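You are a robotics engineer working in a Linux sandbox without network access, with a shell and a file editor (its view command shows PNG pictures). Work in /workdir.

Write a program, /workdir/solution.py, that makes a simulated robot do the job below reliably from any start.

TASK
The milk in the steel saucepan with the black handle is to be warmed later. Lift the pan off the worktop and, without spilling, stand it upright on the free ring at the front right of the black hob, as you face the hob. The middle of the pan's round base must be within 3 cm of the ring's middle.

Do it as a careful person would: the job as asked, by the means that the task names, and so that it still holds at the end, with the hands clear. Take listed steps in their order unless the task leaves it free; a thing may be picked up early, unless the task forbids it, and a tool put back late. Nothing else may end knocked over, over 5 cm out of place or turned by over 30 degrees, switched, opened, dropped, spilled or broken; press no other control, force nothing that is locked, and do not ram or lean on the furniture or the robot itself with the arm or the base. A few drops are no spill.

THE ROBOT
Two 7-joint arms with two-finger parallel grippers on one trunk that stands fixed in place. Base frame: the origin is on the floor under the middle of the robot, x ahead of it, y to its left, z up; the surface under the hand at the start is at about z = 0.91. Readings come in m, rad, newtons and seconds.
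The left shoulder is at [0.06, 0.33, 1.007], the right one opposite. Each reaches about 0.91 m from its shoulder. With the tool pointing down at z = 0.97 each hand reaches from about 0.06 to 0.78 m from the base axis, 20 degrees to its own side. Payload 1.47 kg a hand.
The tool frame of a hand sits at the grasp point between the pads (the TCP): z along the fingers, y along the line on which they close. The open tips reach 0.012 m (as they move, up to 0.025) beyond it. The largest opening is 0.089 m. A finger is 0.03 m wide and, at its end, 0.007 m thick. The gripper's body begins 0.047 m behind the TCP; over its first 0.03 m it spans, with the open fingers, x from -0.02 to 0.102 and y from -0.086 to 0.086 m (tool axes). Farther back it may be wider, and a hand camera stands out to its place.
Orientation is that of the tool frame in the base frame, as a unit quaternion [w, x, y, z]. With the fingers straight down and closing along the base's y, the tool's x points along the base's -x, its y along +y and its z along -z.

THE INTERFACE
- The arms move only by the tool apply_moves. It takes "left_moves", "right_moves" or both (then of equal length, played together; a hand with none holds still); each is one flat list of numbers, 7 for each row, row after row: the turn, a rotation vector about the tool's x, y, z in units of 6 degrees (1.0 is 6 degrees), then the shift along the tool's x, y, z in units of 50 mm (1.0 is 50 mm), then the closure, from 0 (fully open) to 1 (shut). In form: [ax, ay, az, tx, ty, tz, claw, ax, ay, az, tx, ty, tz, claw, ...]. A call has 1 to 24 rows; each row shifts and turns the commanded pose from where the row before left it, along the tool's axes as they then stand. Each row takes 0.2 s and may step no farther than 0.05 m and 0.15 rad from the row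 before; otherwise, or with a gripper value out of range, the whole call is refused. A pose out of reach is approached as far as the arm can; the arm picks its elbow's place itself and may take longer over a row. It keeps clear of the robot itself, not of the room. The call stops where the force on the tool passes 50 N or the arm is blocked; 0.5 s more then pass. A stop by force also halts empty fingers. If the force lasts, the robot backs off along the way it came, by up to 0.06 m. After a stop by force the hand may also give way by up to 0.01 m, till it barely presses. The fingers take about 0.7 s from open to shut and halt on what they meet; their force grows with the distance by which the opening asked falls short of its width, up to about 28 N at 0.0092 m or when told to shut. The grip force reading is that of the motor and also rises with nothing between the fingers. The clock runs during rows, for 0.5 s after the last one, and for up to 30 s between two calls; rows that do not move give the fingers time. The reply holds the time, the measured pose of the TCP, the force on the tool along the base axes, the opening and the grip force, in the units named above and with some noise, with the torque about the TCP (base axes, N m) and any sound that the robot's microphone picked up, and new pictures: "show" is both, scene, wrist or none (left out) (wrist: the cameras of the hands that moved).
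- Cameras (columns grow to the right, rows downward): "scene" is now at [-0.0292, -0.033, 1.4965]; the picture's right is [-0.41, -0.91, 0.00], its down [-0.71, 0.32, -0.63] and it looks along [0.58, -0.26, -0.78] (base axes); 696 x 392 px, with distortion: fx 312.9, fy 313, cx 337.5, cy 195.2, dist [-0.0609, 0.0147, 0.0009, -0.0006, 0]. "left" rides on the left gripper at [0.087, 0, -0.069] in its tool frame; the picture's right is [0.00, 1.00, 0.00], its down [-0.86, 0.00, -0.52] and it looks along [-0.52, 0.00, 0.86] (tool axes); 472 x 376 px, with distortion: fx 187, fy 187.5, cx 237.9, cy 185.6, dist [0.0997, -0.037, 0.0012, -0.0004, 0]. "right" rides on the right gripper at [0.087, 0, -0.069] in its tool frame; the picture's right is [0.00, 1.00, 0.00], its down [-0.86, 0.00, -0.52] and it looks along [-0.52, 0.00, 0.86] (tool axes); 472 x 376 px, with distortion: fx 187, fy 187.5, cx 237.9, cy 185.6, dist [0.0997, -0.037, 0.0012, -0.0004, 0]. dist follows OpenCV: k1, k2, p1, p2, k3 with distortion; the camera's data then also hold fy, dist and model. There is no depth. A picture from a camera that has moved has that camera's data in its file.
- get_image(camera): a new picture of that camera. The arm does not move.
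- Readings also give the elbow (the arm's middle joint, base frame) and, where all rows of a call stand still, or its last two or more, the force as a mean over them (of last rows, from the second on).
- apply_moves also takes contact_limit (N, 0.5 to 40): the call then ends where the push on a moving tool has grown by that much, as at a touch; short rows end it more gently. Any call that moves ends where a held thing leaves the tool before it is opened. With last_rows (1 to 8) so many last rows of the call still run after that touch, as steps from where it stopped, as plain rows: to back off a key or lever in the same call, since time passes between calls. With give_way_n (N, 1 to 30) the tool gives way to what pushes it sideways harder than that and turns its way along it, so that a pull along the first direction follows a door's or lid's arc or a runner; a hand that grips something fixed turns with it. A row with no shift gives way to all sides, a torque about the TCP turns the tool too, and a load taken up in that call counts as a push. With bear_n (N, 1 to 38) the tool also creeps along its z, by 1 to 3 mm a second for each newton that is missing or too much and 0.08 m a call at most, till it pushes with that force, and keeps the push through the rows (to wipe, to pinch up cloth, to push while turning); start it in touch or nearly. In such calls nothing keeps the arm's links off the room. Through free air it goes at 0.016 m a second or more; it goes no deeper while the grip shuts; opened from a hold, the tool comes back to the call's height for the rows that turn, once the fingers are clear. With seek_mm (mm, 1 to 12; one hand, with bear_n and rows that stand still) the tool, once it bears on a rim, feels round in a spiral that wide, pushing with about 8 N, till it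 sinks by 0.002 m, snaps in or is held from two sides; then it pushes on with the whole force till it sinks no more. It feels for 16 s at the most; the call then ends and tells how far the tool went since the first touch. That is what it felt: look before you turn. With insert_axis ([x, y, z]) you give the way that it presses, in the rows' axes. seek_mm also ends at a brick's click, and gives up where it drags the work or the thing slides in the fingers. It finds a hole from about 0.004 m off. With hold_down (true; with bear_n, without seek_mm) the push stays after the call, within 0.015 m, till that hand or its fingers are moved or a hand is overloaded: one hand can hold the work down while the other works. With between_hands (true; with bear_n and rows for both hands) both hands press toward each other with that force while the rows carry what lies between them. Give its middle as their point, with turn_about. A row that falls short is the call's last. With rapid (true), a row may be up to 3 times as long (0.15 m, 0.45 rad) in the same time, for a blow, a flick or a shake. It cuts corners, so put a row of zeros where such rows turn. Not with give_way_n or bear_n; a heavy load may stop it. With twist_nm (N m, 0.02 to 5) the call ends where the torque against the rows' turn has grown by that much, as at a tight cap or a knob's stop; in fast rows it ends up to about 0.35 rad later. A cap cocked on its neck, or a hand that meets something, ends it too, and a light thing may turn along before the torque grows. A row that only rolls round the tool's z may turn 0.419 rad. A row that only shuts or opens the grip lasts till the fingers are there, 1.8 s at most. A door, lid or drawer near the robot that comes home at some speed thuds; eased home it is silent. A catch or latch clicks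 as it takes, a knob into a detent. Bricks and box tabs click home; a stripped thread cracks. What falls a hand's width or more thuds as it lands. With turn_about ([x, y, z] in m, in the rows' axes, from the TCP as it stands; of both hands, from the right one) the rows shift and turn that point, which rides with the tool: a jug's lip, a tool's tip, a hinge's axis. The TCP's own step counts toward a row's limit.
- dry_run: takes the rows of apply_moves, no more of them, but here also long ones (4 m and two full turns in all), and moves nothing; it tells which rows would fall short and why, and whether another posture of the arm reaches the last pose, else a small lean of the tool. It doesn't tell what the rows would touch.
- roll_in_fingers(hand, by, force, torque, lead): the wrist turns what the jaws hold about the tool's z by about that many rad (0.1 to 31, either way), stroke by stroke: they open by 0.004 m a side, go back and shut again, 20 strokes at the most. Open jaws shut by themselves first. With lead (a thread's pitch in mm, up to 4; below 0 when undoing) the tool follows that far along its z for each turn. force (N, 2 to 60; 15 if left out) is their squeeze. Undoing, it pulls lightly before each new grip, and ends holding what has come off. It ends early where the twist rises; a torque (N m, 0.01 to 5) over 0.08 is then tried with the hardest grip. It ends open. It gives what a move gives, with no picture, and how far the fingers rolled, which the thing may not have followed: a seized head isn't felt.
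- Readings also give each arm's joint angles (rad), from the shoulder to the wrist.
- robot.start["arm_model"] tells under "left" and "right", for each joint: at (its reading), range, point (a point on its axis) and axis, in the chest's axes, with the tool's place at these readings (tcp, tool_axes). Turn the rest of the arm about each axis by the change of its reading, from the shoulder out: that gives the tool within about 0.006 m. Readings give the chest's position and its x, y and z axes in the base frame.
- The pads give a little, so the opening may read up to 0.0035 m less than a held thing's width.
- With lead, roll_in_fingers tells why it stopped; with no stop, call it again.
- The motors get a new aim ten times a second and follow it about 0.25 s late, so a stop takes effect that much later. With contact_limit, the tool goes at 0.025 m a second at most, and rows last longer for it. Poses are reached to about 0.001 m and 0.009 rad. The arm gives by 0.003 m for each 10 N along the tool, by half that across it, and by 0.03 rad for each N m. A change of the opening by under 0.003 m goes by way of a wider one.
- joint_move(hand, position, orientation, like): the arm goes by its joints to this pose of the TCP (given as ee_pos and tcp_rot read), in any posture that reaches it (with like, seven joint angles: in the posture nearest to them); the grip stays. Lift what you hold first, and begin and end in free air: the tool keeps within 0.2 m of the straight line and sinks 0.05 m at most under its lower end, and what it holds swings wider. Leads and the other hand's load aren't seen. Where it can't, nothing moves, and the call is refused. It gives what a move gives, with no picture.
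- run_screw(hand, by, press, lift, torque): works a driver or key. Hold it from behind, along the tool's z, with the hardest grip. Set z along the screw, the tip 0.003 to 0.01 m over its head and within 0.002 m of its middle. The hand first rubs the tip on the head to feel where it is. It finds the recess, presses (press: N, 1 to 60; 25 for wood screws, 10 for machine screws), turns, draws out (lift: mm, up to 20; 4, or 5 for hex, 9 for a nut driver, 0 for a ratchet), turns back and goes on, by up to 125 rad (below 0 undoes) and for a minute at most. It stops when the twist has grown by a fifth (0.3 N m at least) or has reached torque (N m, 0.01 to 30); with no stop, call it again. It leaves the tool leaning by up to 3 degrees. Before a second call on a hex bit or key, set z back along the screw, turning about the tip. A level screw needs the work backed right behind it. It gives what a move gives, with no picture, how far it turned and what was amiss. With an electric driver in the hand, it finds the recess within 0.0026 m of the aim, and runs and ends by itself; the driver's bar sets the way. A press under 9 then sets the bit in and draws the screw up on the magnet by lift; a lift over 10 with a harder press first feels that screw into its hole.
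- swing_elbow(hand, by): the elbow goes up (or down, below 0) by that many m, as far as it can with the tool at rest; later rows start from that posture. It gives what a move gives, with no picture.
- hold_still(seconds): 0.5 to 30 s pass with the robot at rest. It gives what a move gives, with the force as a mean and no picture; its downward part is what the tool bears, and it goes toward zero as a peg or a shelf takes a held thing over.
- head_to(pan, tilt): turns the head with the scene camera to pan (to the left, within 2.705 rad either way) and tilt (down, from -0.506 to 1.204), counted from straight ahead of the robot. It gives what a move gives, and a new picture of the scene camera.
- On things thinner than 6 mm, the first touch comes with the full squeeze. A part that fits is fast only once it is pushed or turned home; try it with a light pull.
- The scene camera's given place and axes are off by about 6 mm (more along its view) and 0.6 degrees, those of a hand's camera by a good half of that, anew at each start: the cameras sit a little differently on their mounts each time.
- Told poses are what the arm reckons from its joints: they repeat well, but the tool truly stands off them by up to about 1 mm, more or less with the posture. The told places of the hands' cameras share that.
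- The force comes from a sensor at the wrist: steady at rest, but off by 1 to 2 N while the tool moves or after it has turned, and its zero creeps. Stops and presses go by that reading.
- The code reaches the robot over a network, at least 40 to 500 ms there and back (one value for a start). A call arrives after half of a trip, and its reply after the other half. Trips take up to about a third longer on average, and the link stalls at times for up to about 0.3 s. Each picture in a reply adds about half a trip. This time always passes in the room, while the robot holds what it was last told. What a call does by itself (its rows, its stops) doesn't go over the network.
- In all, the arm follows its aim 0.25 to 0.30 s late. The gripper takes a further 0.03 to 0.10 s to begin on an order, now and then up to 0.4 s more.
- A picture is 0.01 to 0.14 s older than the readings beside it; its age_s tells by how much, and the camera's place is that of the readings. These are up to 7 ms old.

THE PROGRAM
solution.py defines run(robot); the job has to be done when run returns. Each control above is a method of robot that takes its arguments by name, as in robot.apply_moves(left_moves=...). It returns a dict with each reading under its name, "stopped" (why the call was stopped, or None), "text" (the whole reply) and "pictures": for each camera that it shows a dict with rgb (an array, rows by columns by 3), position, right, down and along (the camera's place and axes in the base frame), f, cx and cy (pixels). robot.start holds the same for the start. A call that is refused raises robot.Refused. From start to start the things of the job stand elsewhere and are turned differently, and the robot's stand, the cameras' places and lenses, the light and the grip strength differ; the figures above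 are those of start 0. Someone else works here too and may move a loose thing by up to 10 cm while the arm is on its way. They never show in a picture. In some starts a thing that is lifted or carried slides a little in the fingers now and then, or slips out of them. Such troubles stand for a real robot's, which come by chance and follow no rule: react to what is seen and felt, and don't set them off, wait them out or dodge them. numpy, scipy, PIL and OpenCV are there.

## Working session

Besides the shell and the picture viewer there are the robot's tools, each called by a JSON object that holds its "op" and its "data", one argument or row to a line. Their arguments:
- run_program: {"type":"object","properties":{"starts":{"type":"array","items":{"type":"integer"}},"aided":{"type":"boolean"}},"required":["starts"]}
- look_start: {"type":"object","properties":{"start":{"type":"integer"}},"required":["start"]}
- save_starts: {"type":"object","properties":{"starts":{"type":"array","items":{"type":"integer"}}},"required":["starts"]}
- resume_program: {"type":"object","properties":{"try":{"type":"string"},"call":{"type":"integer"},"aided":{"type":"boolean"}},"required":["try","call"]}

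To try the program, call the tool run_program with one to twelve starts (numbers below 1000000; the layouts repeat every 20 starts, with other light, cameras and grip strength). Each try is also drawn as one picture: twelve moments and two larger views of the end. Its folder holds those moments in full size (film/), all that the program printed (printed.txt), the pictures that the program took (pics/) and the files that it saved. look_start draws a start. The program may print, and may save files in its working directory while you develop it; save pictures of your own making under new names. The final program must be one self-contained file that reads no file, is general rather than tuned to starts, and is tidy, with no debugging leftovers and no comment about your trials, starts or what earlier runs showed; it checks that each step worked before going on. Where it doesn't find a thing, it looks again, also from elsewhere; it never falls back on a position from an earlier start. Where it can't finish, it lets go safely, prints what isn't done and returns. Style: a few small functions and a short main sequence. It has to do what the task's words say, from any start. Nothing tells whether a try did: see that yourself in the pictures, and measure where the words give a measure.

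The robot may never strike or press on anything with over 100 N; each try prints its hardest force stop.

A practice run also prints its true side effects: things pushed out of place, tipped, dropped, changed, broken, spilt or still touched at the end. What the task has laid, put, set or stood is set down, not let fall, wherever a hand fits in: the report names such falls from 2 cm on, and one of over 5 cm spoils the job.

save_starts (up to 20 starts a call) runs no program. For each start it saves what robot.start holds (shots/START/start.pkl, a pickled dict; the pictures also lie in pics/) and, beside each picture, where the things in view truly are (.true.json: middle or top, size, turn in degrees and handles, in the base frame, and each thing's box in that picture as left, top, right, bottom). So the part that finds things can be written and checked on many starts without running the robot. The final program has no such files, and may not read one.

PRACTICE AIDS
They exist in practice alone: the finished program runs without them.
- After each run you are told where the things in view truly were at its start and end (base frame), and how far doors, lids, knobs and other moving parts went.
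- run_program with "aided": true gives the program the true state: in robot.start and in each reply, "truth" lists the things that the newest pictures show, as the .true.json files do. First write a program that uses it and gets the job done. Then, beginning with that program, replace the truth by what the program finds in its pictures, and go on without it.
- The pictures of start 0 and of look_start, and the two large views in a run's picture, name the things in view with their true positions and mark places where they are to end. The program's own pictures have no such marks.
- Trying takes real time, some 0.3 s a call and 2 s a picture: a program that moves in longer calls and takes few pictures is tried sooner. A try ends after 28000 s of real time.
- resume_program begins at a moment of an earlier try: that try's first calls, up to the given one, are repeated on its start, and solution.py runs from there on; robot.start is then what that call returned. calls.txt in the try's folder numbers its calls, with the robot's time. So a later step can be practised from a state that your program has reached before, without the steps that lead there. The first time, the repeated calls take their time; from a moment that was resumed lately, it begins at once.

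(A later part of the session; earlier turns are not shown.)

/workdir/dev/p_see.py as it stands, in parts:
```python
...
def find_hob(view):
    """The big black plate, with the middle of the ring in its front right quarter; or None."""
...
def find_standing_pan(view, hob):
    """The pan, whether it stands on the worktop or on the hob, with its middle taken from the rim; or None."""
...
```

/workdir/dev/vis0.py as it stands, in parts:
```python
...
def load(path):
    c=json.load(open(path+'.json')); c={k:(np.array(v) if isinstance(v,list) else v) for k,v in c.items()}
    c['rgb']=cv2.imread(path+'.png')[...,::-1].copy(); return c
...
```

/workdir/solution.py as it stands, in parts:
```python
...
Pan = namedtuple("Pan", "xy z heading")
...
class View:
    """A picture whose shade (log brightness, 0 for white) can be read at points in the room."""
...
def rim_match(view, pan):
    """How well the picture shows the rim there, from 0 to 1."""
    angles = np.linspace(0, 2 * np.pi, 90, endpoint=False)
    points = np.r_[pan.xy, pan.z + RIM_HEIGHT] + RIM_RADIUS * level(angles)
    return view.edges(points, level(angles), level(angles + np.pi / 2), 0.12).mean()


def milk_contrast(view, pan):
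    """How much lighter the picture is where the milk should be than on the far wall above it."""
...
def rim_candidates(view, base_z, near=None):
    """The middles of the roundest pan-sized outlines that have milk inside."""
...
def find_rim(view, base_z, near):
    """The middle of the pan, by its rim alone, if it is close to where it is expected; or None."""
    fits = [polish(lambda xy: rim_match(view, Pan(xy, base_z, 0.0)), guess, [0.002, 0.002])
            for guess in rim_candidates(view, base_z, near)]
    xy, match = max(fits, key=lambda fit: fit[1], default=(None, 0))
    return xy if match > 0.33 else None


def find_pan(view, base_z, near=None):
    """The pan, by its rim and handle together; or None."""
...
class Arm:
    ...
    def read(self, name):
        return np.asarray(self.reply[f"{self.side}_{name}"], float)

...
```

View /workdir/runs/024_start710/film.png

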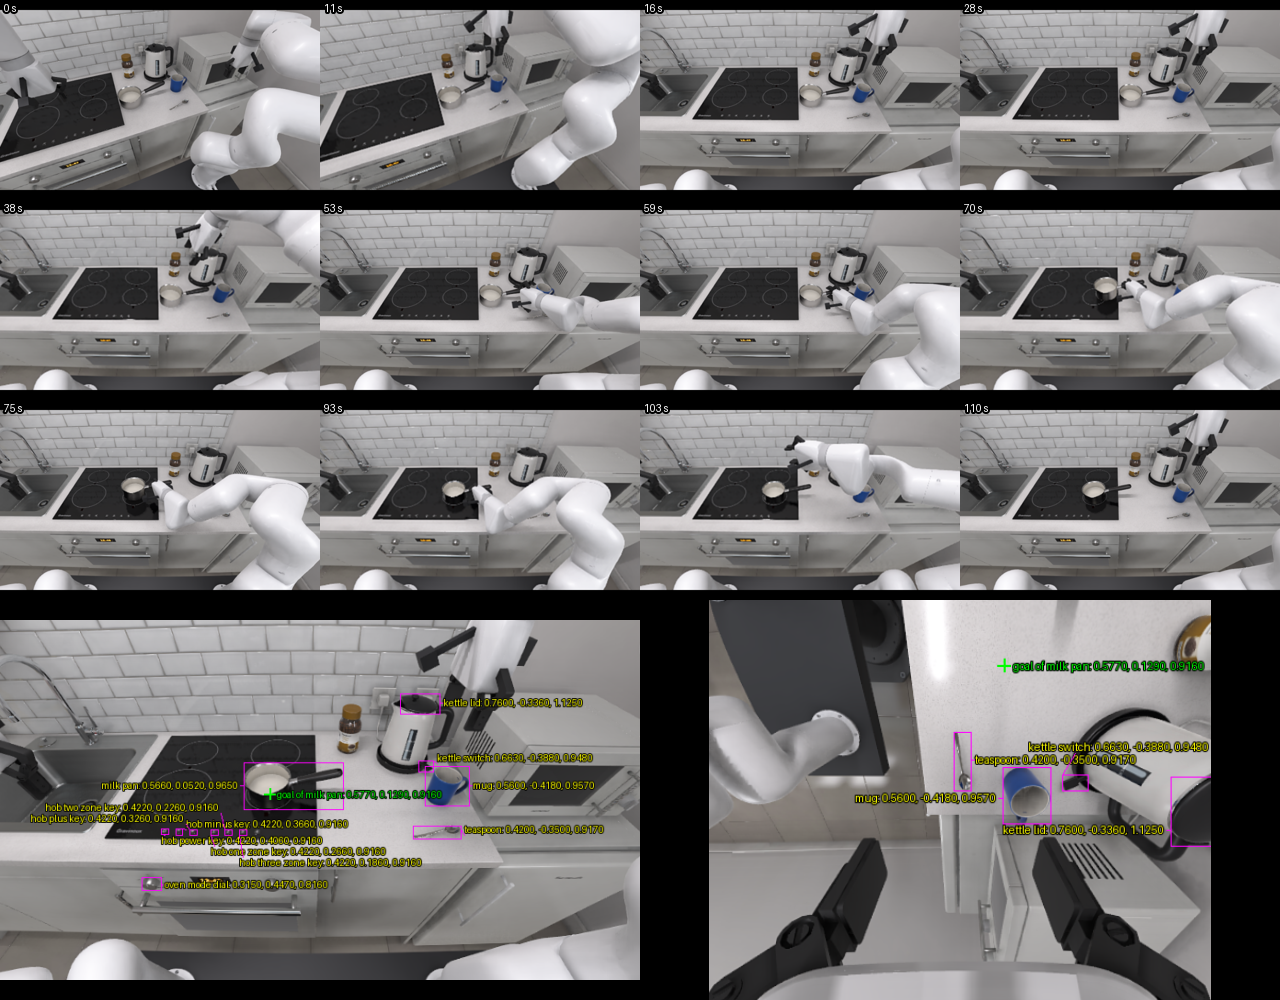

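View /workdir/runs/024_start836/film.png

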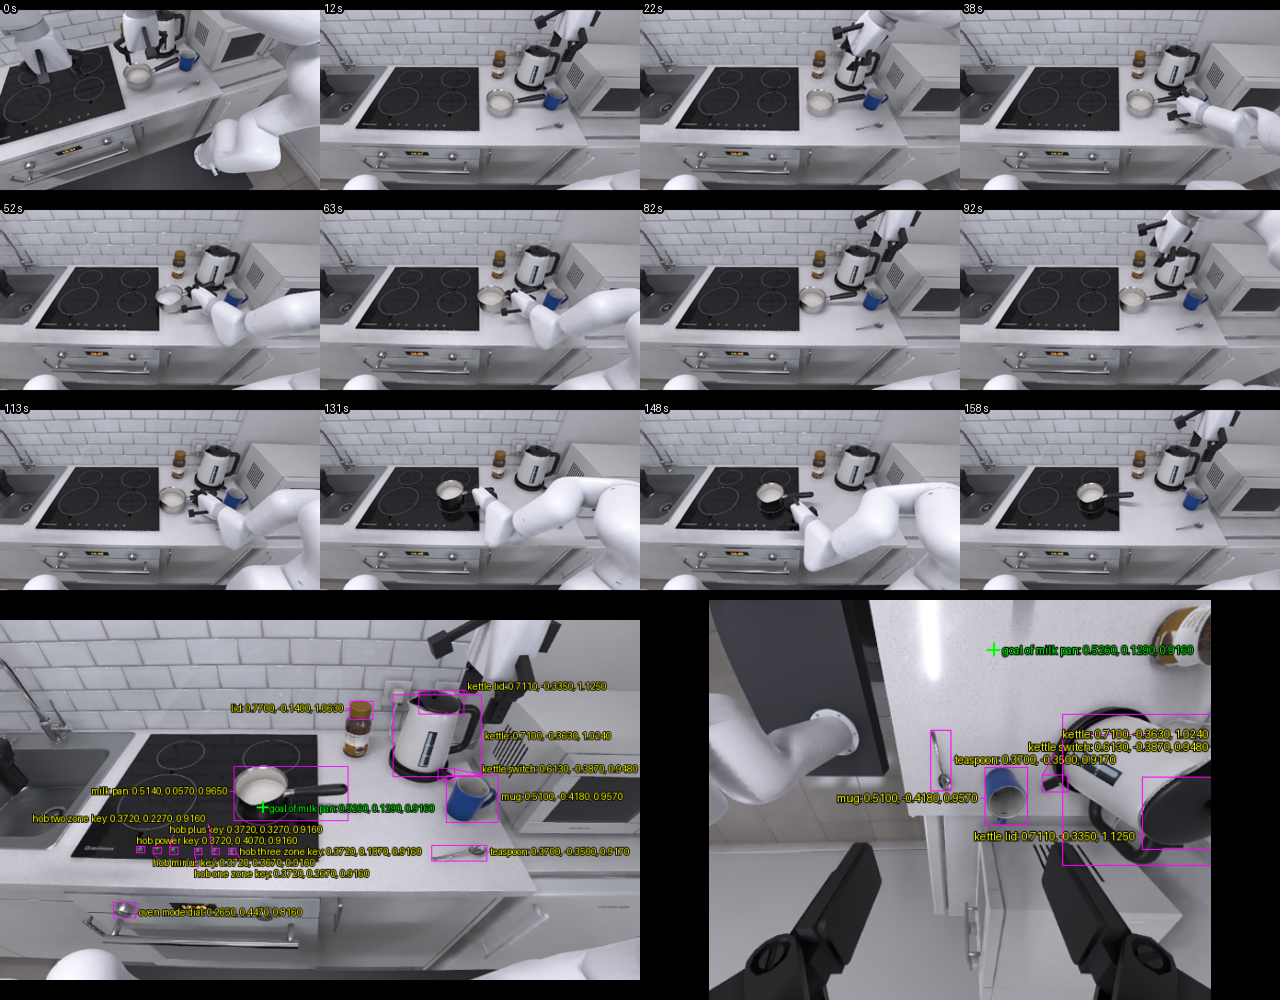

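```bash
cd /workdir && cat solution.py
```

```text
"""Carry a pan of milk by its handle to the front right ring of the hob.

Pinched from above, the rounded handle would swivel between the pads. So the right hand
comes from the side and takes it with one finger below it and one on top.
"""
from collections import namedtuple
from itertools import product

import cv2
import numpy as np
from scipy.ndimage import map_coordinates, maximum_filter
from scipy.optimize import minimize
from scipy.spatial.transform import Rotation

Pose = namedtuple("Pose", "position rotation")
Pan = namedtuple("Pan", "xy z heading")
Hob = namedtuple("Hob", "outline ring")

UP = np.array([0.0, 0.0, 1.0])
WORKTOP_Z = 0.91
HOB_Z = WORKTOP_Z + 0.006

# The pan's shape (m), measured from the middle of its base.
RIM_RADIUS, RIM_HEIGHT, MILK_HEIGHT = 0.068, 0.0715, 0.031
HANDLE_OUT = np.array([0.089, 0.105, 0.125, 0.145, 0.165, 0.205, 0.219])
HANDLE_HALF_WIDTH = np.array([0.0125, 0.0118, 0.0128, 0.0148, 0.0155, 0.0140, 0.0050])
HANDLE_HALF_THICKNESS = 0.0093
HANDLE_ROOT_HEIGHT, HANDLE_SLOPE = 0.033, 0.27

# Postures that keep the hands out of the head's view, and where the head looks (pan, tilt).
LEFT_PARK = np.array([0.28, 0.48, 1.22])
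STANDBY = Pose(np.array([0.42, -0.27, 1.28]), Rotation.from_quat([1, 1, 0, 0]))
STANDBY_JOINTS = [0.2, -0.2, 0.0, 1.2, 0.0, 2.1, -1.4]
SIDEWAYS_JOINTS = [0.1, -0.3, -0.1, 2.1, -1.7, -0.8, -0.2]
CLEAR_Z = 1.24
HEAD_ANGLES = [(0.0, 0.8), (-0.35, 0.8), (0.35, 0.8), (0.0, 1.05), (0.0, 0.55)]

# The hand at the handle; for roll and lean (degrees) see hand_pose.
LOOK_ROLLS = (70, 55, 85)
ENTRY_ROLL, GRIP_ROLL = 25, 12  # any flatter, and the wrist would be down on the worktop
LEANS = (30, 36, 42, 23)
GRIP_OUT = 0.118  # close to the pan, for a short lever
GRIP_HEIGHT = HANDLE_ROOT_HEIGHT + HANDLE_SLOPE * GRIP_OUT
GRIP_SHORT = 0.003  # short of the handle's axis, so that it lies on the middle of the pads
AJAR = 0.42  # the closure that lets the lower finger pass between handle and worktop

# The end and the far edge of a pad, as the hand's camera sees them (tool frame, fingers shut).
PAD_CORNERS = np.array([[0.015, 0, 0.012], [-0.015, 0, 0.012], [-0.015, 0, -0.02]])

LIFT, SAG, LOWERING_STEP = 0.035, 0.003, 0.0025
STANDING_Z = HOB_Z + GRIP_HEIGHT  # the hand's height when the pan stands on the hob
HANGING, RESTING = 0.4, 0.25  # leverage (N m) above which the pan hangs free, and below which it stands
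CLOSE_ENOUGH = 0.018  # leaves room for the camera's error within the 3 cm asked
ATTEMPTS = 6

# Top views cover this part of the worktop (base x and y, m).
CELL = 0.002
GRID = np.stack(np.meshgrid(np.arange(0.2, 1.0, CELL), np.arange(-0.65, 0.75, CELL), indexing="ij"), -1)


# ---------------------------------------------------------------- seeing

class View:
    """A picture whose shade (log brightness, 0 for white) can be read at points in the room."""

    def __init__(self, picture):
        self.camera = picture
        self.eye = np.asarray(picture["position"], float)
        value = cv2.GaussianBlur(np.asarray(picture["rgb"], np.float32), (0, 0), 0.6).max(axis=2) + 8
        self.image = np.log(value / np.percentile(value, 80))

    def pixels(self, points):
        camera, ray = self.camera, points - self.eye
        depth = np.maximum(ray @ camera["along"], 1e-6)
        x, y = (np.clip(ray @ camera[axis] / depth, -2, 2) for axis in ("right", "down"))
        k1, k2, p1, p2, k3 = camera.get("dist", np.zeros(5))
        r2 = np.minimum(x * x + y * y, 2.5)
        radial = 1 + r2 * (k1 + r2 * (k2 + r2 * k3))
        u = x * radial + 2 * p1 * x * y + p2 * (r2 + 2 * x * x)
        v = y * radial + 2 * p2 * x * y + p1 * (r2 + 2 * y * y)
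        return np.stack([camera["cy"] + camera.get("fy", camera["f"]) * v, camera["cx"] + camera["f"] * u])

    def shade(self, points):
        """The shade at these points; nan where they are out of the picture."""
        return map_coordinates(self.image, self.pixels(points), order=1, cval=np.nan)

    def from_above(self, z):
        return self.shade(np.dstack([GRID, np.full(GRID.shape[:2], z)]))

    def edges(self, points, normals, tangents, half):
        """From 0 to 1 at each point: how much more the shade steps across an outline than along it."""
        reach = 1.3 * np.linalg.norm(points - self.eye, axis=-1, keepdims=True) / self.camera["f"]
        a, b, c, d = self.shade(points + reach * np.array([normals + tangents, normals - tangents,
                                                           -normals + tangents, -normals - tangents]))
        step = np.maximum(np.nan_to_num(np.abs(a + b - c - d) - np.abs(a - b + c - d)) / 2, 0)
        return step / (step + half)


def level(angle):
    return np.stack([np.cos(angle), np.sin(angle), np.zeros_like(angle)], -1)


def unit(vectors):
    return vectors / np.linalg.norm(vectors, axis=-1, keepdims=True)


def circle_kernel(radius):
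    """Weights that average round a circle, and each cell's direction from its middle."""
    half = int(radius / CELL) + 4
    i, j = np.mgrid[-half:half + 1, -half:half + 1]
    weight = np.exp(-0.5 * (np.hypot(i, j) - radius / CELL) ** 2)
    return weight / weight.sum(), np.arctan2(j, i)


def peaks(score, count):
    """The cells of the highest peaks, best first."""
    cells = np.argwhere((score == maximum_filter(score, 15)) & (score > 0))
    return [tuple(cell) for cell in cells[np.argsort(-score[tuple(cells.T)])[:count]]]


def find_hob(view):
    """The big black plate, with the middle of the ring in its front right quarter; or None."""
    top = np.nan_to_num(view.from_above(HOB_Z)).astype(np.float32)
    plain = cv2.medianBlur(cv2.morphologyEx(top, cv2.MORPH_OPEN, np.ones((7, 7))), 5)
    dark = cv2.morphologyEx(np.uint8(plain < -0.85), cv2.MORPH_OPEN, np.ones((25, 25)))
    contours = cv2.findContours(dark, cv2.RETR_EXTERNAL, cv2.CHAIN_APPROX_SIMPLE)[0]
    if not contours:
        return None
    hull = cv2.convexHull(max(contours, key=cv2.contourArea))
    if cv2.contourArea(hull) * CELL ** 2 < 0.18:
        return None
    middle_column, middle_row = cv2.minAreaRect(hull)[0]
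    plate = cv2.fillConvexPoly(np.zeros_like(dark), hull, 1)
    lines = np.clip((top - plain) / 0.4, 0, 1) * plate
    score = np.max([cv2.filter2D(lines, -1, circle_kernel(r)[0]) for r in np.arange(0.06, 0.115, CELL)], axis=0)
    score[int(middle_row):] = score[:, int(middle_column):] = 0
    for cell in peaks(score * plate, 1):
        if score[cell] > 0.35:
            return Hob(np.float32(GRID[hull[:, 0, 1], hull[:, 0, 0]]), GRID[cell])
    return None


def handle_point(pan, out):
    """The point on the handle's axis that lies so far out from the pan's middle."""
    slanted = level(pan.heading) + HANDLE_SLOPE * UP
    return np.r_[pan.xy, pan.z + HANDLE_ROOT_HEIGHT] + np.multiply.outer(out, slanted)


def handle_axes(heading):
    """Unit vectors along the handle, level across it, and up through it."""
    along = unit(level(heading) + HANDLE_SLOPE * UP)
    across = level(heading + np.pi / 2)
    return along, across, np.cross(along, across)


def rim_match(view, pan):
    """How well the picture shows the rim there, from 0 to 1."""
    angles = np.linspace(0, 2 * np.pi, 90, endpoint=False)
    points = np.r_[pan.xy, pan.z + RIM_HEIGHT] + RIM_RADIUS * level(angles)
    return view.edges(points, level(angles), level(angles + np.pi / 2), 0.12).mean()


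def milk_contrast(view, pan):
    """How much lighter the picture is where the milk should be than on the far wall above it."""
    away = pan.xy - view.eye[:2]
    arc = RIM_RADIUS * level(np.arctan2(away[1], away[0]) + np.linspace(-0.7, 0.7, 15))
    milk = view.shade(np.r_[pan.xy, pan.z + MILK_HEIGHT] + 0.55 * arc)
    wall = view.shade(np.r_[pan.xy, pan.z + (MILK_HEIGHT + RIM_HEIGHT) / 2] + 0.93 * arc)
    return np.median(np.nan_to_num(milk - wall))


def handle_match(view, pan):
    """How well the picture shows the black handle there, from 0 to 1."""
    along, across, through = handle_axes(pan.heading)
    out = np.linspace(HANDLE_OUT[0] + 0.005, HANDLE_OUT[-2], 20)
    axis = handle_point(pan, out)
    side = unit(np.cross(along, axis - view.eye))
    half = np.hypot(np.interp(out, HANDLE_OUT, HANDLE_HALF_WIDTH) * (side @ across),
                    HANDLE_HALF_THICKNESS * (side @ through))[:, None]
    black = np.clip((-0.4 - np.nan_to_num(view.shade(axis))) / 0.3, 0, 1)
    one, other = (view.edges(axis + sign * half * side, side, along, 0.3) for sign in (1, -1))
    collar = handle_point(pan, HANDLE_OUT[0]) + np.linspace(-0.003, 0.003, 3)[:, None] * side[0]
    return 0.85 * np.mean(black * np.sqrt(one * other)) + 0.15 * view.edges(collar, along[None], side[:1], 0.3).mean()


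def polish(match, guess, steps):
    """Climb from the guess to the nearest best match."""
    simplex = guess + np.vstack([np.zeros(len(steps)), np.diag(steps)])
    best = minimize(lambda p: -match(p), guess, method="Nelder-Mead",
                    options={"initial_simplex": simplex, "xatol": 2e-4, "fatol": 1e-3})
    return best.x, -best.fun


def rim_candidates(view, base_z, near=None):
    """The middles of the roundest pan-sized outlines that have milk inside."""
    top = view.from_above(base_z + RIM_HEIGHT)
    gx, gy = np.nan_to_num(np.gradient(top))
    slope = np.hypot(gx, gy)
    strength, direction = slope / (slope + 0.04), np.arctan2(gy, gx)
    weight, angle = circle_kernel(RIM_RADIUS)
    score = sum(cv2.filter2D(strength * wave(2 * direction), -1, weight * wave(2 * angle))
                for wave in (np.cos, np.sin))
    score[cv2.blur(np.nan_to_num(top, nan=-2), (35, 35)) < -0.55] = 0
    if near is not None:
        score[np.linalg.norm(GRID - near, axis=-1) > 0.08] = 0
    middles = [GRID[cell] for cell in peaks(score, 15)]
    return [xy for xy in middles if milk_contrast(view, Pan(xy, base_z, 0.0)) > 0.07][:3]


def find_rim(view, base_z, near):
    """The middle of the pan, by its rim alone, if it is close to where it is expected; or None."""
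    fits = [polish(lambda xy: rim_match(view, Pan(xy, base_z, 0.0)), guess, [0.002, 0.002])
            for guess in rim_candidates(view, base_z, near)]
    xy, match = max(fits, key=lambda fit: fit[1], default=(None, 0))
    return xy if match > 0.33 else None


def find_pan(view, base_z, near=None):
    """The pan, by its rim and handle together; or None."""
    def match(p):
        pan = Pan(p[:2], base_z, p[2])
        return (rim_match(view, pan) + handle_match(view, pan)) / 2

    fits = []
    for xy in rim_candidates(view, base_z, near):
        heading = max(np.radians(np.arange(-180, 180, 1.5)), key=lambda a: handle_match(view, Pan(xy, base_z, a)))
        fits.append(polish(match, np.r_[xy, heading], [0.003, 0.003, 0.02]))
    best, _ = max(fits, key=lambda fit: fit[1], default=(np.zeros(3), 0))
    pan = Pan(best[:2], base_z, best[2])
    return pan if rim_match(view, pan) > 0.3 and handle_match(view, pan) > 0.3 else None


def find_standing_pan(view, hob):
    """The pan, whether it stands on the worktop or on the hob, with its middle taken from the rim; or None."""
    pan = find_pan(view, WORKTOP_Z)
    if pan is None:
        return None
    base_z = HOB_Z if cv2.pointPolygonTest(hob.outline, pan.xy.tolist(), True) > -0.02 else WORKTOP_Z
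    middle = find_rim(view, base_z, pan.xy)
    return None if middle is None else Pan(middle, base_z, pan.heading)


def pads_match(view, hand, gap):
    """How well the picture shows the hand's two pads there, from 0 to 1."""
    corners = hand.position + np.array([hand.rotation.apply(PAD_CORNERS + [0, y, 0]) for y in (gap / 2, -gap / 2)])
    points, tangents = np.linspace(corners[:, :-1], corners[:, 1:], 12)[1:-1], unit(np.diff(corners, axis=1))
    return view.edges(points, unit(np.cross(tangents, points - view.eye)), tangents, 0.5).mean()


def true_up(view, elsewhere, hand, gap):
    """The hand camera's view, with the error of its mount taken out by where the pads show.

    A view from elsewhere is laid over it, which lightens dark things behind the black fingers.
    """
    fingers = View({**view.camera, "rgb": np.maximum(view.camera["rgb"], elsewhere.camera["rgb"])})

    def match(shift):
        return pads_match(fingers, Pose(hand.position - shift, hand.rotation), gap)

    guess = max(product(np.linspace(-0.009, 0.009, 13), repeat=3), key=match)
    shift, best = polish(match, np.array(guess), [0.001] * 3)
    return View({**view.camera, "position": view.eye + shift}) if best > 0.4 else view


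# ---------------------------------------------------------------- moving

class Setback(Exception):
    """A step did not work."""


def between(start, end, part):
    turn = (start.rotation.inv() * end.rotation).as_rotvec()
    return Pose(start.position + part * (end.position - start.position),
                start.rotation * Rotation.from_rotvec(part * turn))


def row(start, end, closure):
    """The row of apply_moves that leads from one pose to the other."""
    turn = (start.rotation.inv() * end.rotation).as_rotvec()
    shift = start.rotation.inv().apply(end.position - start.position)
    return [*(turn / np.radians(6)), *(shift / 0.05), closure]


def shifted(pose, shift):
    return Pose(pose.position + shift, pose.rotation)


def at_height(pose, z):
    return Pose(np.r_[pose.position[:2], z], pose.rotation)


class Arm:
    """One arm, with its latest readings."""

    def __init__(self, robot, side):
        self.robot, self.side, self.reply = robot, side, robot.start
        self.closure, self.taken_at, self.empty_torque = 0.0, None, None

    def read(self, name):
        return np.asarray(self.reply[f"{self.side}_{name}"], float)

    @property
    def pose(self):
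        return Pose(self.read("ee_pos"), Rotation.from_quat(np.roll(self.read("tcp_rot"), -1)))

    def moves(self, rows):
        return {f"{self.side}_moves": np.ravel(rows).tolist()}

    def rows_through(self, poses):
        return [row(start, end, self.closure) for start, end in zip([self.pose, *poses], poses)]

    def can_reach(self, *poses):
        return "every row is in reach" in self.robot.dry_run(**self.moves(self.rows_through(poses)))["text"]

    def move(self, goal, step=0.04, **options):
        """Ease straight to the pose, by that much a row at most. Tells whether the hand got there."""
        start = self.pose
        steps = max(np.linalg.norm(goal.position - start.position) / step,
                    (start.rotation.inv() * goal.rotation).magnitude() / 0.13)
        ticks = np.linspace(0, 1, int(1.5 * steps) + 2)[1:]
        rows = self.rows_through([between(start, goal, t * t * (3 - 2 * t)) for t in ticks])
        for first in range(0, len(rows), 24):
            self.reply = self.robot.apply_moves(**self.moves(rows[first:first + 24]), **options)
            if self.reply["stopped"]:
                return False
        return np.linalg.norm(self.pose.position - goal.position) < 0.008

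    def swing(self, goal, joints):
        """Go to the pose by the joints, to the posture nearest those given. Tells whether the hand got there.

        Where the robot finds no such way, the hand goes straight for a part of it first.
        """
        for part in (0.3, 0.5, 1.0):
            try:
                self.reply = self.robot.joint_move(hand=self.side, position=goal.position.tolist(), like=joints,
                                                   orientation=np.roll(goal.rotation.as_quat(), 1).tolist())
                break
            except self.robot.Refused:
                self.move(between(self.pose, goal, part))
        return np.linalg.norm(self.pose.position - goal.position) < 0.03

    def grip(self, closure, stages=1):
        closures, self.closure = np.linspace(self.closure, closure, stages + 1)[1:], closure
        self.reply = self.robot.apply_moves(**self.moves([[0] * 6 + [c] for c in [*closures, closure, closure]]))


def hand_pose(pan, out, roll, lean, back=0.0):
    """The hand at the handle, or that far back from it, with its camera on the pan's side.

    With no roll the fingers come level from the side, with 90 degrees from above.
    The lean points them toward the pan, which keeps the camera off its wall.
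    """
    along, across, through = handle_axes(pan.heading)
    square = Rotation.from_matrix(np.column_stack([-along, through, across]))
    rotation = square * Rotation.from_euler("XY", [roll, lean], degrees=True)
    return Pose(handle_point(pan, out) - GRIP_SHORT * across - rotation.apply([0, 0, back]), rotation)


# ---------------------------------------------------------------- the steps

def overhead(pose, yaw):
    """The pose at a height that clears everything on the worktop, turned left by so many degrees."""
    position = np.r_[pose.position[:2], max(pose.position[2], CLEAR_Z)]
    return Pose(position, Rotation.from_euler("z", yaw, degrees=True) * pose.rotation)


def rise(arm, yaws):
    tops = [overhead(arm.pose, yaw) for yaw in yaws]
    arm.move(next(filter(arm.can_reach, tops), tops[0]))
    if arm.pose.position[2] < CLEAR_Z - 0.1:
        raise Setback("the right hand cannot rise")


def stand_by(arm, yaws=(0, 20, 40, -20)):
    """Lift the right hand straight up, then take it out of the head's view by its joints."""
    rise(arm, yaws)
    if not arm.swing(STANDBY, STANDBY_JOINTS):
        raise Setback("the right hand did not get clear")


def clear_view(left, right):
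    left.move(Pose(LEFT_PARK, left.pose.rotation))
    if np.linalg.norm(left.pose.position - LEFT_PARK) > 0.1:
        raise Setback("the left hand did not get clear")
    stand_by(right)


def look(robot, camera):
    return View(robot.get_image(camera=camera)["pictures"][camera])


def search(robot, find, name):
    """Look for something with the head, from one angle after another."""
    for angle, tilt in HEAD_ANGLES:
        found = find(View(robot.head_to(pan=angle, tilt=tilt)["pictures"]["scene"]))
        if found is not None:
            return found
    raise Setback(f"the {name} is not to be seen")


def check_unmoved(robot, seen):
    now = find_rim(look(robot, "scene"), seen.z, seen.xy)
    if now is None or np.linalg.norm(now - seen.xy) > 0.008:
        raise Setback("the pan is no longer where it was")


def measure_closely(arm, seen):
    """The pan as the hand's camera finds it from above, which is truer than the head's view."""
    elsewhere = look(arm.robot, arm.side)
    for roll in LOOK_ROLLS:
        arm.move(hand_pose(seen, 0.012, roll, 30, back=0.173))
        check_unmoved(arm.robot, seen)
        arm.reply = arm.robot.hold_still(seconds=0.5)
        view = true_up(look(arm.robot, arm.side), elsewhere, arm.pose, arm.read("finger_gap"))
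        pan = find_pan(view, seen.z, seen.xy)
        if pan is not None:
            return pan
    raise Setback("the hand's camera does not find the pan")


def plan_way_in(arm, pan):
    """Two poses in reach: just before the handle, and round it."""
    for lean in LEANS:
        way = [hand_pose(pan, GRIP_OUT, ENTRY_ROLL, lean, back=0.06), hand_pose(pan, GRIP_OUT, GRIP_ROLL, lean)]
        if arm.can_reach(*way):
            return way
    raise Setback("the handle is out of reach")


def grips_handle(arm):
    return abs(arm.read("finger_gap") - 2 * HANDLE_HALF_THICKNESS) < 0.005


def leverage(arm, pan):
    """The moment with which the pan weighs on the fingers (N m)."""
    return (arm.empty_torque - arm.read("torque")) @ level(pan.heading + np.pi / 2)


def turn_sideways(arm, pan):
    """High above the pan, take the posture from which the hand can come down beside the handle."""
    rise(arm, (0,))
    if not arm.swing(overhead(hand_pose(pan, GRIP_OUT, GRIP_ROLL, LEANS[0], back=0.06), 15), SIDEWAYS_JOINTS):
        raise Setback("the hand did not turn sideways")


def feel_way(arm, pose, seen):
    """Go to a pose by the handle without pushing on anything, and see that the pan has stayed put."""
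    if not arm.move(pose, contact_limit=5):
        raise Setback("the fingers did not get round the handle")
    check_unmoved(arm.robot, seen)


def take_handle(arm, seen):
    pan = measure_closely(arm, seen)
    turn_sideways(arm, pan)
    before, around = plan_way_in(arm, pan)
    feel_way(arm, before, seen)
    arm.grip(AJAR)
    feel_way(arm, around, seen)
    arm.taken_at, arm.empty_torque = arm.pose, arm.read("torque")
    arm.grip(1.0)
    if not grips_handle(arm):
        raise Setback("the fingers did not shut on the handle")


def carry(arm, pan, shift, rotation, step):
    """Move the held pan in short legs, and feel after each that it still hangs in the fingers."""
    start, legs = Pose(arm.pose.position, rotation), int(np.linalg.norm(shift) / 0.1) + 1
    for leg in range(1, legs + 1):
        arrived = arm.move(shifted(start, shift * leg / legs), step)
        if leverage(arm, pan) < HANGING or not grips_handle(arm):
            raise Setback("the pan has slipped in the fingers")
        if not arrived:
            raise Setback("the carry fell short")


def bring_over_ring(arm, seen, ring):
    rotation = arm.pose.rotation
    carry(arm, seen, LIFT * UP, rotation, 0.006)
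    carry(arm, seen, np.r_[ring - seen.xy, 0], rotation, 0.012)
    for _ in range(3):
        middle = find_rim(look(arm.robot, "scene"), arm.pose.position[2] - GRIP_HEIGHT - SAG, ring)
        if middle is None or np.linalg.norm(ring - middle) < 0.005:
            return
        carry(arm, seen, np.r_[ring - middle, 0], rotation, 0.008)


def lower(arm, pan):
    """Lower the pan bit by bit, as long as the hand follows. Tells whether the pan has come to stand."""
    for z in np.arange(arm.pose.position[2], WORKTOP_Z + GRIP_HEIGHT - 0.004, -LOWERING_STEP):
        if leverage(arm, pan) < RESTING or arm.pose.position[2] > z + 0.008:
            break
        arm.move(shifted(arm.pose, -LOWERING_STEP * UP), contact_limit=5)
    return leverage(arm, pan) < HANGING or arm.pose.position[2] < STANDING_Z + 0.008


def set_down(arm, pan):
    """Stand the pan here, or else where it was taken from. Open slowly, and follow the handle if it sinks."""
    if not lower(arm, pan):
        arm.move(shifted(arm.pose, 0.02 * UP), step=0.006)
        arm.move(shifted(arm.taken_at, LIFT * UP), step=0.008)
        if not lower(arm, pan):
            raise Setback("the pan cannot be set down, so the hand keeps hold of it")
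    arm.grip(AJAR, stages=6)
    if arm.pose.position[2] > STANDING_Z + 0.003:
        arm.move(at_height(arm.pose, STANDING_Z), step=0.004, contact_limit=5)


def draw_back(arm, pan):
    """Slide the fingers square off the handle, more steeply if the elbow cannot fold far enough."""
    start = arm.pose
    aside = -0.075 * (handle_axes(pan.heading)[1] - 0.15 * UP)
    backs = [Pose(start.position + aside, start.rotation * Rotation.from_euler("x", pitch, degrees=True))
             for pitch in (0, 15, 30)]
    arm.move(next(filter(arm.can_reach, backs), backs[0]), step=0.02)
    if np.linalg.norm(arm.pose.position - start.position) < 0.045:
        raise Setback("the hand cannot get away from the handle")


def let_go(arm, pan):
    """Set down whatever is held and take the hand away."""
    if arm.closure > AJAR and arm.read("finger_gap") > 0.008:
        set_down(arm, pan)
    if arm.closure > 0:
        draw_back(arm, pan)
    stand_by(arm, (20, 40, 0, -20))
    arm.grip(0.0)


def run(robot):
    left, right = Arm(robot, "left"), Arm(robot, "right")
    try:
        clear_view(left, right)
        hob = search(robot, find_hob, "hob")
        for attempts_left in range(ATTEMPTS, -1, -1):
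            seen = search(robot, lambda view: find_standing_pan(view, hob), "pan")
            miss = np.linalg.norm(seen.xy - hob.ring)
            if miss < CLOSE_ENOUGH:
                print(f"Done: the pan stands {1000 * miss:.0f} mm from the middle of the ring.")
                return
            if not attempts_left:
                raise Setback(f"the pan stands {100 * miss:.1f} cm from the middle of the ring")
            try:
                take_handle(right, seen)
                bring_over_ring(right, seen, hob.ring)
            except (Setback, robot.Refused) as why:
                print(f"Starting over: {why}.")
            let_go(right, seen)
    except (Setback, robot.Refused) as why:
        print(f"Not done: {why}.")
```

```bash
cd /workdir && cat > dev/cmp710.py <<'EOF'
import json, sys, numpy as np
from PIL import Image
sys.path.insert(0,'/workdir')
import solution as S
d='runs/024_start710/pics/'
tiles=[]
for n in ['007','008','011','017','020','030']:
    j=json.load(open(d+n+'_scene.json')); im=Image.open(d+n+'_scene.png').convert('RGB')
    pic={k:(np.array(v) if isinstance(v,list) else v) for k,v in j.items()}; pic['rgb']=np.array(im)
    v=S.View(pic)
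    p=S.find_pan(v,S.WORKTOP_Z)
    r=S.find_rim(v,S.WORKTOP_Z,np.array([0.548,-0.09]))
    print(n, None if p is None else (p.xy.round(4), round(np.degrees(p.heading),1)), None if r is None else (r.round(4), round(S.rim_match(v,S.Pan(r,S.WORKTOP_Z,0.0)),2)), [ (c.round(3), round(S.milk_contrast(v,S.Pan(c,S.WORKTOP_Z,0.0)),3)) for c in S.rim_candidates(v,S.WORKTOP_Z,np.array([0.548,-0.09]))])
    tiles.append(im.crop((300,90,520,250)).resize((440,320),Image.LANCZOS))
W=Image.new('RGB',(440*3,640))
for i,t in enumerate(tiles): W.paste(t,(440*(i%3),320*(i//3)))
W.save('/tmp/cmp710.png')
EOF
PYTHONDONTWRITEBYTECODE=1 python3 dev/cmp710.py; ls runs/024_start836/film; cut -c1-160 runs/024_start836/calls.txt | sed -n 14,45p
```

```text
007 (array([ 0.5542, -0.0898]), np.float64(-88.8)) (array([ 0.5555, -0.0866]), np.float32(0.48)) [(array([ 0.554, -0.088]), np.float32(0.235))]
008 (array([ 0.5521, -0.0967]), np.float64(-87.3)) (array([ 0.5553, -0.0866]), np.float32(0.48)) [(array([ 0.562, -0.092]), np.float32(0.157))]
011 (array([ 0.5545, -0.0965]), np.float64(-89.0)) (array([ 0.5527, -0.0962]), np.float32(0.49)) [(array([ 0.552, -0.096]), np.float32(0.25))]
017 (array([ 0.5598, -0.0959]), np.float64(-89.6)) (array([ 0.5553, -0.0866]), np.float32(0.47)) [(array([ 0.562, -0.092]), np.float32(0.162))]
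020 (array([ 0.5545, -0.0882]), np.float64(-89.6)) (array([ 0.5556, -0.0867]), np.float32(0.48)) [(array([ 0.562, -0.092]), np.float32(0.167))]
030 (array([ 0.5525, -0.0965]), np.float64(-87.7)) (array([ 0.5619, -0.0905]), np.float32(0.43)) [(array([ 0.562, -0.092]), np.float32(0.172))]
00_0s.png
01_12s.png
02_22s.png
03_38s.png
04_52s.png
05_63s.png
06_82s.png
07_92s.png
08_113s.png
09_131s.png
10_148s.png
11_158s.png
14 26.8 s joint_move
15 27.1 s dry_run
16 37.4 s apply_moves
17 37.7 s get_image
18 40.0 s apply_moves
19 43.3 s apply_moves
20 43.6 s get_image
21 45.8 s apply_moves
22 48.5 s apply_moves
23 51.6 s apply_moves
24 52.7 s apply_moves
25 53.9 s apply_moves
26 54.9 s apply_moves
27 56.0 s apply_moves
28 57.1 s apply_moves
29 58.2 s apply_moves
30 59.2 s apply_moves
31 60.3 s apply_moves
32 61.7 s apply_moves
33 62.8 s apply_moves
34 63.9 s apply_moves
35 64.9 s apply_moves
36 66.0 s apply_moves
37 67.1 s apply_moves
38 70.8 s apply_moves
39 71.1 s dry_run
40 73.2 s apply_moves
41 73.6 s dry_run
42 76.4 s apply_moves
43 79.3 s joint_move
44 81.2 s apply_moves
45 82.5 s head_to
```

View /tmp/cmp710.png

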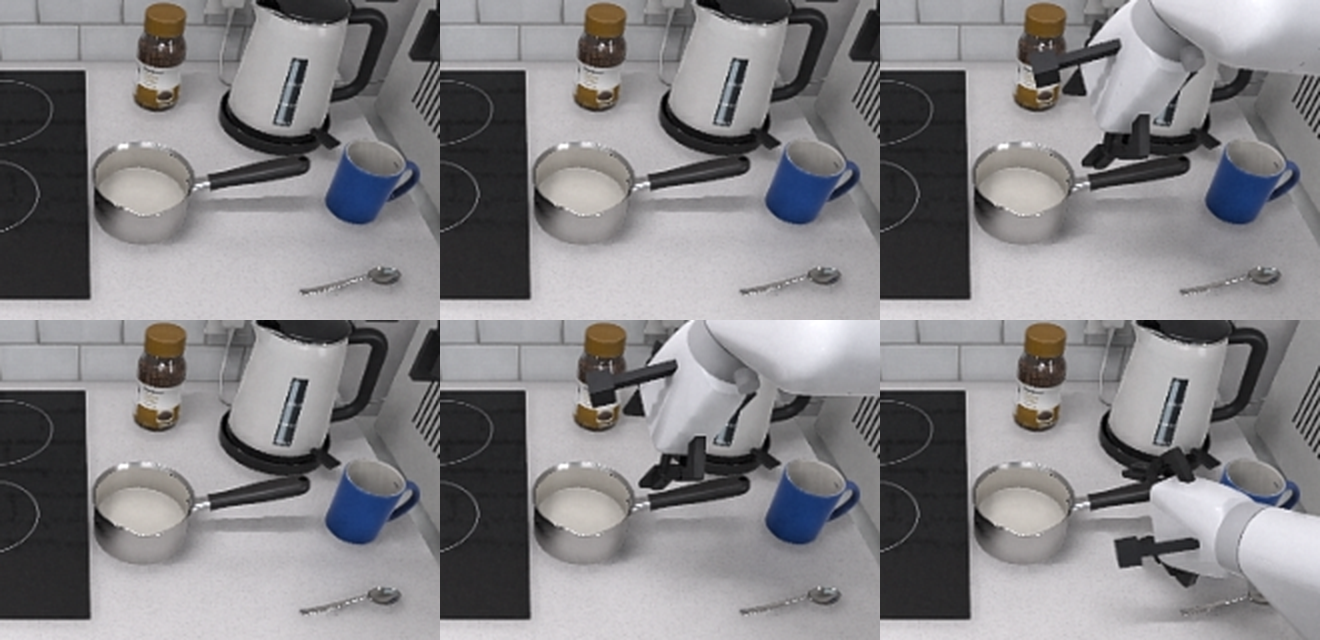

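```bash
cd /workdir && cat dev/build.sh && ls dev && ls runs | wc -l && cat > dev/steady.py <<'EOF'
import json, sys, glob, os, time, numpy as np
from PIL import Image
from multiprocessing import Pool
sys.path.insert(0,'/workdir')
import solution as S
def load(p):
    j=json.load(open(p[:-4]+'.json')); pic={k:(np.array(v) if isinstance(v,list) else v) for k,v in j.items()}
    pic['rgb']=np.array(Image.open(p).convert('RGB')); return S.View(pic)
def soft(view,z,xy,T,half=0.012):
    o=np.linspace(-half,half,13); pts=xy+np.stack(np.meshgrid(o,o),-1).reshape(-1,2)
    m=np.array([S.rim_match(view,S.Pan(p,z,0.0)) for p in pts])
    return [np.average(pts,axis=0,weights=np.exp(m/t)) for t in T]
T=(0.02,0.04,0.06)
def one(d):
    ps=sorted(glob.glob(d+'/pics/*_scene.png'))[2:6]
    v=load(ps[0]); p=S.find_pan(v,S.WORKTOP_Z)
    if p is None: return d,None
    out=[]
    for q in ps:
        v=load(q); r=S.find_rim(v,S.WORKTOP_Z,p.xy if not out else out[0][0])
        if r is None: continue
        out.append([r]+soft(v,S.WORKTOP_Z,r,T))
    out=np.array(out)
    return d,np.linalg.norm(out[1:]-out[0],axis=-1).max(0)*1e3
if __name__=='__main__':
    ds=sorted(glob.glob('runs/023_*')+glob.glob('runs/024_*'))
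    with Pool(4) as P:
        for d,r in P.map(one,ds): print(d,None if r is None else r.round(1))
EOF
PYTHONDONTWRITEBYTECODE=1 python3 dev/steady.py
```

```text
#!/bin/bash
cd /workdir
if [ "$1" = final ]; then cat dev/p_head.py dev/p_see.py dev/p_act.py | grep -v 'DBG\[' > solution.py
else cat dev/p_head.py dev/p_see.py dev/p_act.py dev/p_log.py > solution.py; fi
python3 -c "import ast;ast.parse(open('solution.py').read())" && wc -l solution.py
a1.py
base.py
build.sh
cal.py
cams.py
cmp710.py
crop.py
disp.sh
e1.py
e2.py
e3.py
e4.py
err.py
exp.sh
g1.py
ik.py
ik2.py
m_left_0.png
m_left_12.png
m_right_0.png
m_right_12.png
m_scene_0.png
m_scene_12.png
m_scene_18.png
m_scene_6.png
mont.py
p_act.py
p_act_v1.py
p_act_v2.py
p_disp.py
p_head.py
p_head_v1.py
p_log.py
p_see.py
q.sh
short.py
sim.py
sim2.py
sim3.py
sim4.py
stage.py
summ.py
t1.py
t2.py
t3.py
t4.py
t5.py
t6.py
t7.py
t8.py
t9.py
tab.py
vis0.py
x1.py
x2.py
x3.py
yaws.py
z.png
z.py
z2.png
111
runs/023_start500 [0.3 0.4 0.4 0.5]
runs/023_start521 [0.4 0.4 0.6 0.6]
runs/023_start542 [0.3 0.3 0.4 0.4]
runs/023_start563 [0.6 0.4 0.4 0.4]
runs/023_start584 [0.5 0.9 0.9 0.9]
runs/023_start605 [0.8 0.5 0.6 0.7]
runs/023_start626 [0.8 0.6 0.7 0.8]
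runs/023_start647 [0.8 0.8 0.8 0.7]
runs/023_start668 [0.6 0.3 0.3 0.3]
runs/023_start689 [0.9 0.6 0.6 0.5]
runs/024_start710 [9.9 1.3 1.2 1.9]
runs/024_start731 [1.  0.7 0.6 0.5]
runs/024_start752 [1.4 0.6 0.6 0.8]
runs/024_start773 [0.6 0.6 0.7 0.6]
runs/024_start794 [0.5 0.9 0.8 0.6]
runs/024_start815 [0.6 0.4 0.5 0.5]
runs/024_start836 [0.5 0.2 0.3 0.3]
runs/024_start857 [1.1 0.3 0.4 0.4]
runs/024_start878 [2.  1.4 0.9 0.9]
runs/024_start899 [0.7 0.3 0.3 0.4]
```

View /workdir/runs/024_start836/film/04_52s.png

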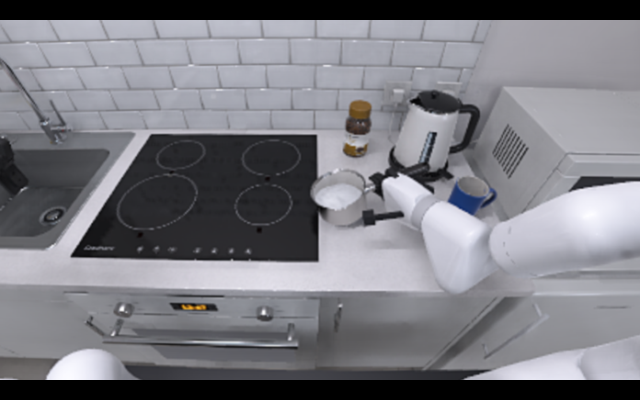

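```bash
cd /workdir && cp solution.py dev/final_20of20.py && python3 - <<'EOF'
p='dev/p_see.py'; s=open(p).read()
old='''    """The middle of the pan, by its rim alone, if it is close to where it is expected; or None."""
'''
new='''    """The middle of the pan, by its rim alone, if it is close to where it is expected; or None.

    The rim's inner and outer edges can match equally well, so the good places are averaged.
    """
'''
assert s.count(old)==1; s=s.replace(old,new)
old='''    return xy if match > 0.33 else None
'''
new='''    if match < 0.33:
        return None
    places = xy + list(product(np.linspace(-0.012, 0.012, 13), repeat=2))
    matches = np.array([rim_match(view, Pan(place, base_z, 0.0)) for place in places])
    return np.average(places, axis=0, weights=np.exp(matches / 0.04))
'''
assert s.count(old)==1; s=s.replace(old,new); open(p,'w').write(s)
EOF
dev/build.sh final && diff dev/final_20of20.py solution.py
cat > dev/acc.py <<'EOF'
import json, sys, glob, time, numpy as np
from PIL import Image
from multiprocessing import Pool
sys.path[:0]=['/workdir','/workdir/dev']
import solution as N, final_20of20 as O
def load(S,p):
    j=json.load(open(p[:-4]+'.json')); pic={k:(np.array(v) if isinstance(v,list) else v) for k,v in j.items()}
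    pic['rgb']=np.array(Image.open(p).convert('RGB')); return S.View(pic)
T={710:(0.548,-0.165,0.566,0.052,-91,0.577,0.129),731:(0.536,-0.197,0.570,0.052,-91,0.577,0.129),752:(0.548,-0.233,0.569,0.002,-91,0.577,0.079),
773:(0.625,-0.177,0.619,0.053,-96,0.627,0.129),794:(0.582,-0.2,0.625,0.056,-91,0.626,0.129),815:(0.523,-0.188,0.524,0.055,-91,0.527,0.129),
836:(0.488,-0.195,0.514,0.057,-101,0.526,0.129),857:(0.591,-0.165,0.619,0.051,-91,0.626,0.129),878:(0.633,-0.227,0.621,0.002,-91,0.627,0.079),899:(0.596,-0.196,0.626,0.049,-91,0.627,0.129)}
def base(x,y,yaw):
    a=np.radians(yaw); return np.array([x,y])-0.075*np.array([np.cos(a),np.sin(a)])+0.003*np.array([-np.sin(a),np.cos(a)])
def one(s):
    x0,y0,x,y,yaw,rx,ry=T[s]; ps=sorted(glob.glob(f'runs/024_start{s}/pics/*_scene.png')); out=[]
    for S in (O,N):
        hob=S.find_hob(load(S,ps[1]))
        for p,b in ((ps[2],base(x0,y0,-90)),(ps[-1],base(x,y,yaw))):
            pan=S.find_standing_pan(load(S,p),hob)
            out.append(1e3*np.linalg.norm((pan.xy-hob.ring)-(b-[rx,ry])))
    v=load(N,ps[-1]); t=time.process_time(); N.find_rim(v,pan.z,pan.xy)
    return s,np.round(out,1),round(time.process_time()-t,2)
if __name__=='__main__':
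    with Pool(4) as P:
        for r in P.map(one,T): print(*r)
EOF
echo "error of pan-minus-ring (mm): old start, old end, new start, new end; seconds"; PYTHONDONTWRITEBYTECODE=1 python3 dev/acc.py
```

```text
557 solution.py
211c211,214
<     """The middle of the pan, by its rim alone, if it is close to where it is expected; or None."""
---
>     """The middle of the pan, by its rim alone, if it is close to where it is expected; or None.
> 
>     The rim's inner and outer edges can match equally well, so the good places are averaged.
>     """
215c218,222
<     return xy if match > 0.33 else None
---
>     if match < 0.33:
>         return None
>     places = xy + list(product(np.linspace(-0.012, 0.012, 13), repeat=2))
>     matches = np.array([rim_match(view, Pan(place, base_z, 0.0)) for place in places])
>     return np.average(places, axis=0, weights=np.exp(matches / 0.04))
error of pan-minus-ring (mm): old start, old end, new start, new end; seconds
710 [4.7 1.7 6.8 1. ] 0.2
731 [4.2 2.3 4.  1.9] 0.2
752 [3.1 2.8 2.9 1.7] 0.19
773 [1.4 2.4 1.2 1.5] 0.21
794 [3.1 3.2 3.1 2.1] 0.19
815 [2.3 0.6 1.7 0.4] 0.2
836 [6.7 1.7 6.5 2. ] 0.21
857 [4.7 3.1 6.  2.5] 0.2
878 [4.8 2.3 5.6 0.7] 0.2
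899 [4.2 3.  4.3 2.4] 0.19
```

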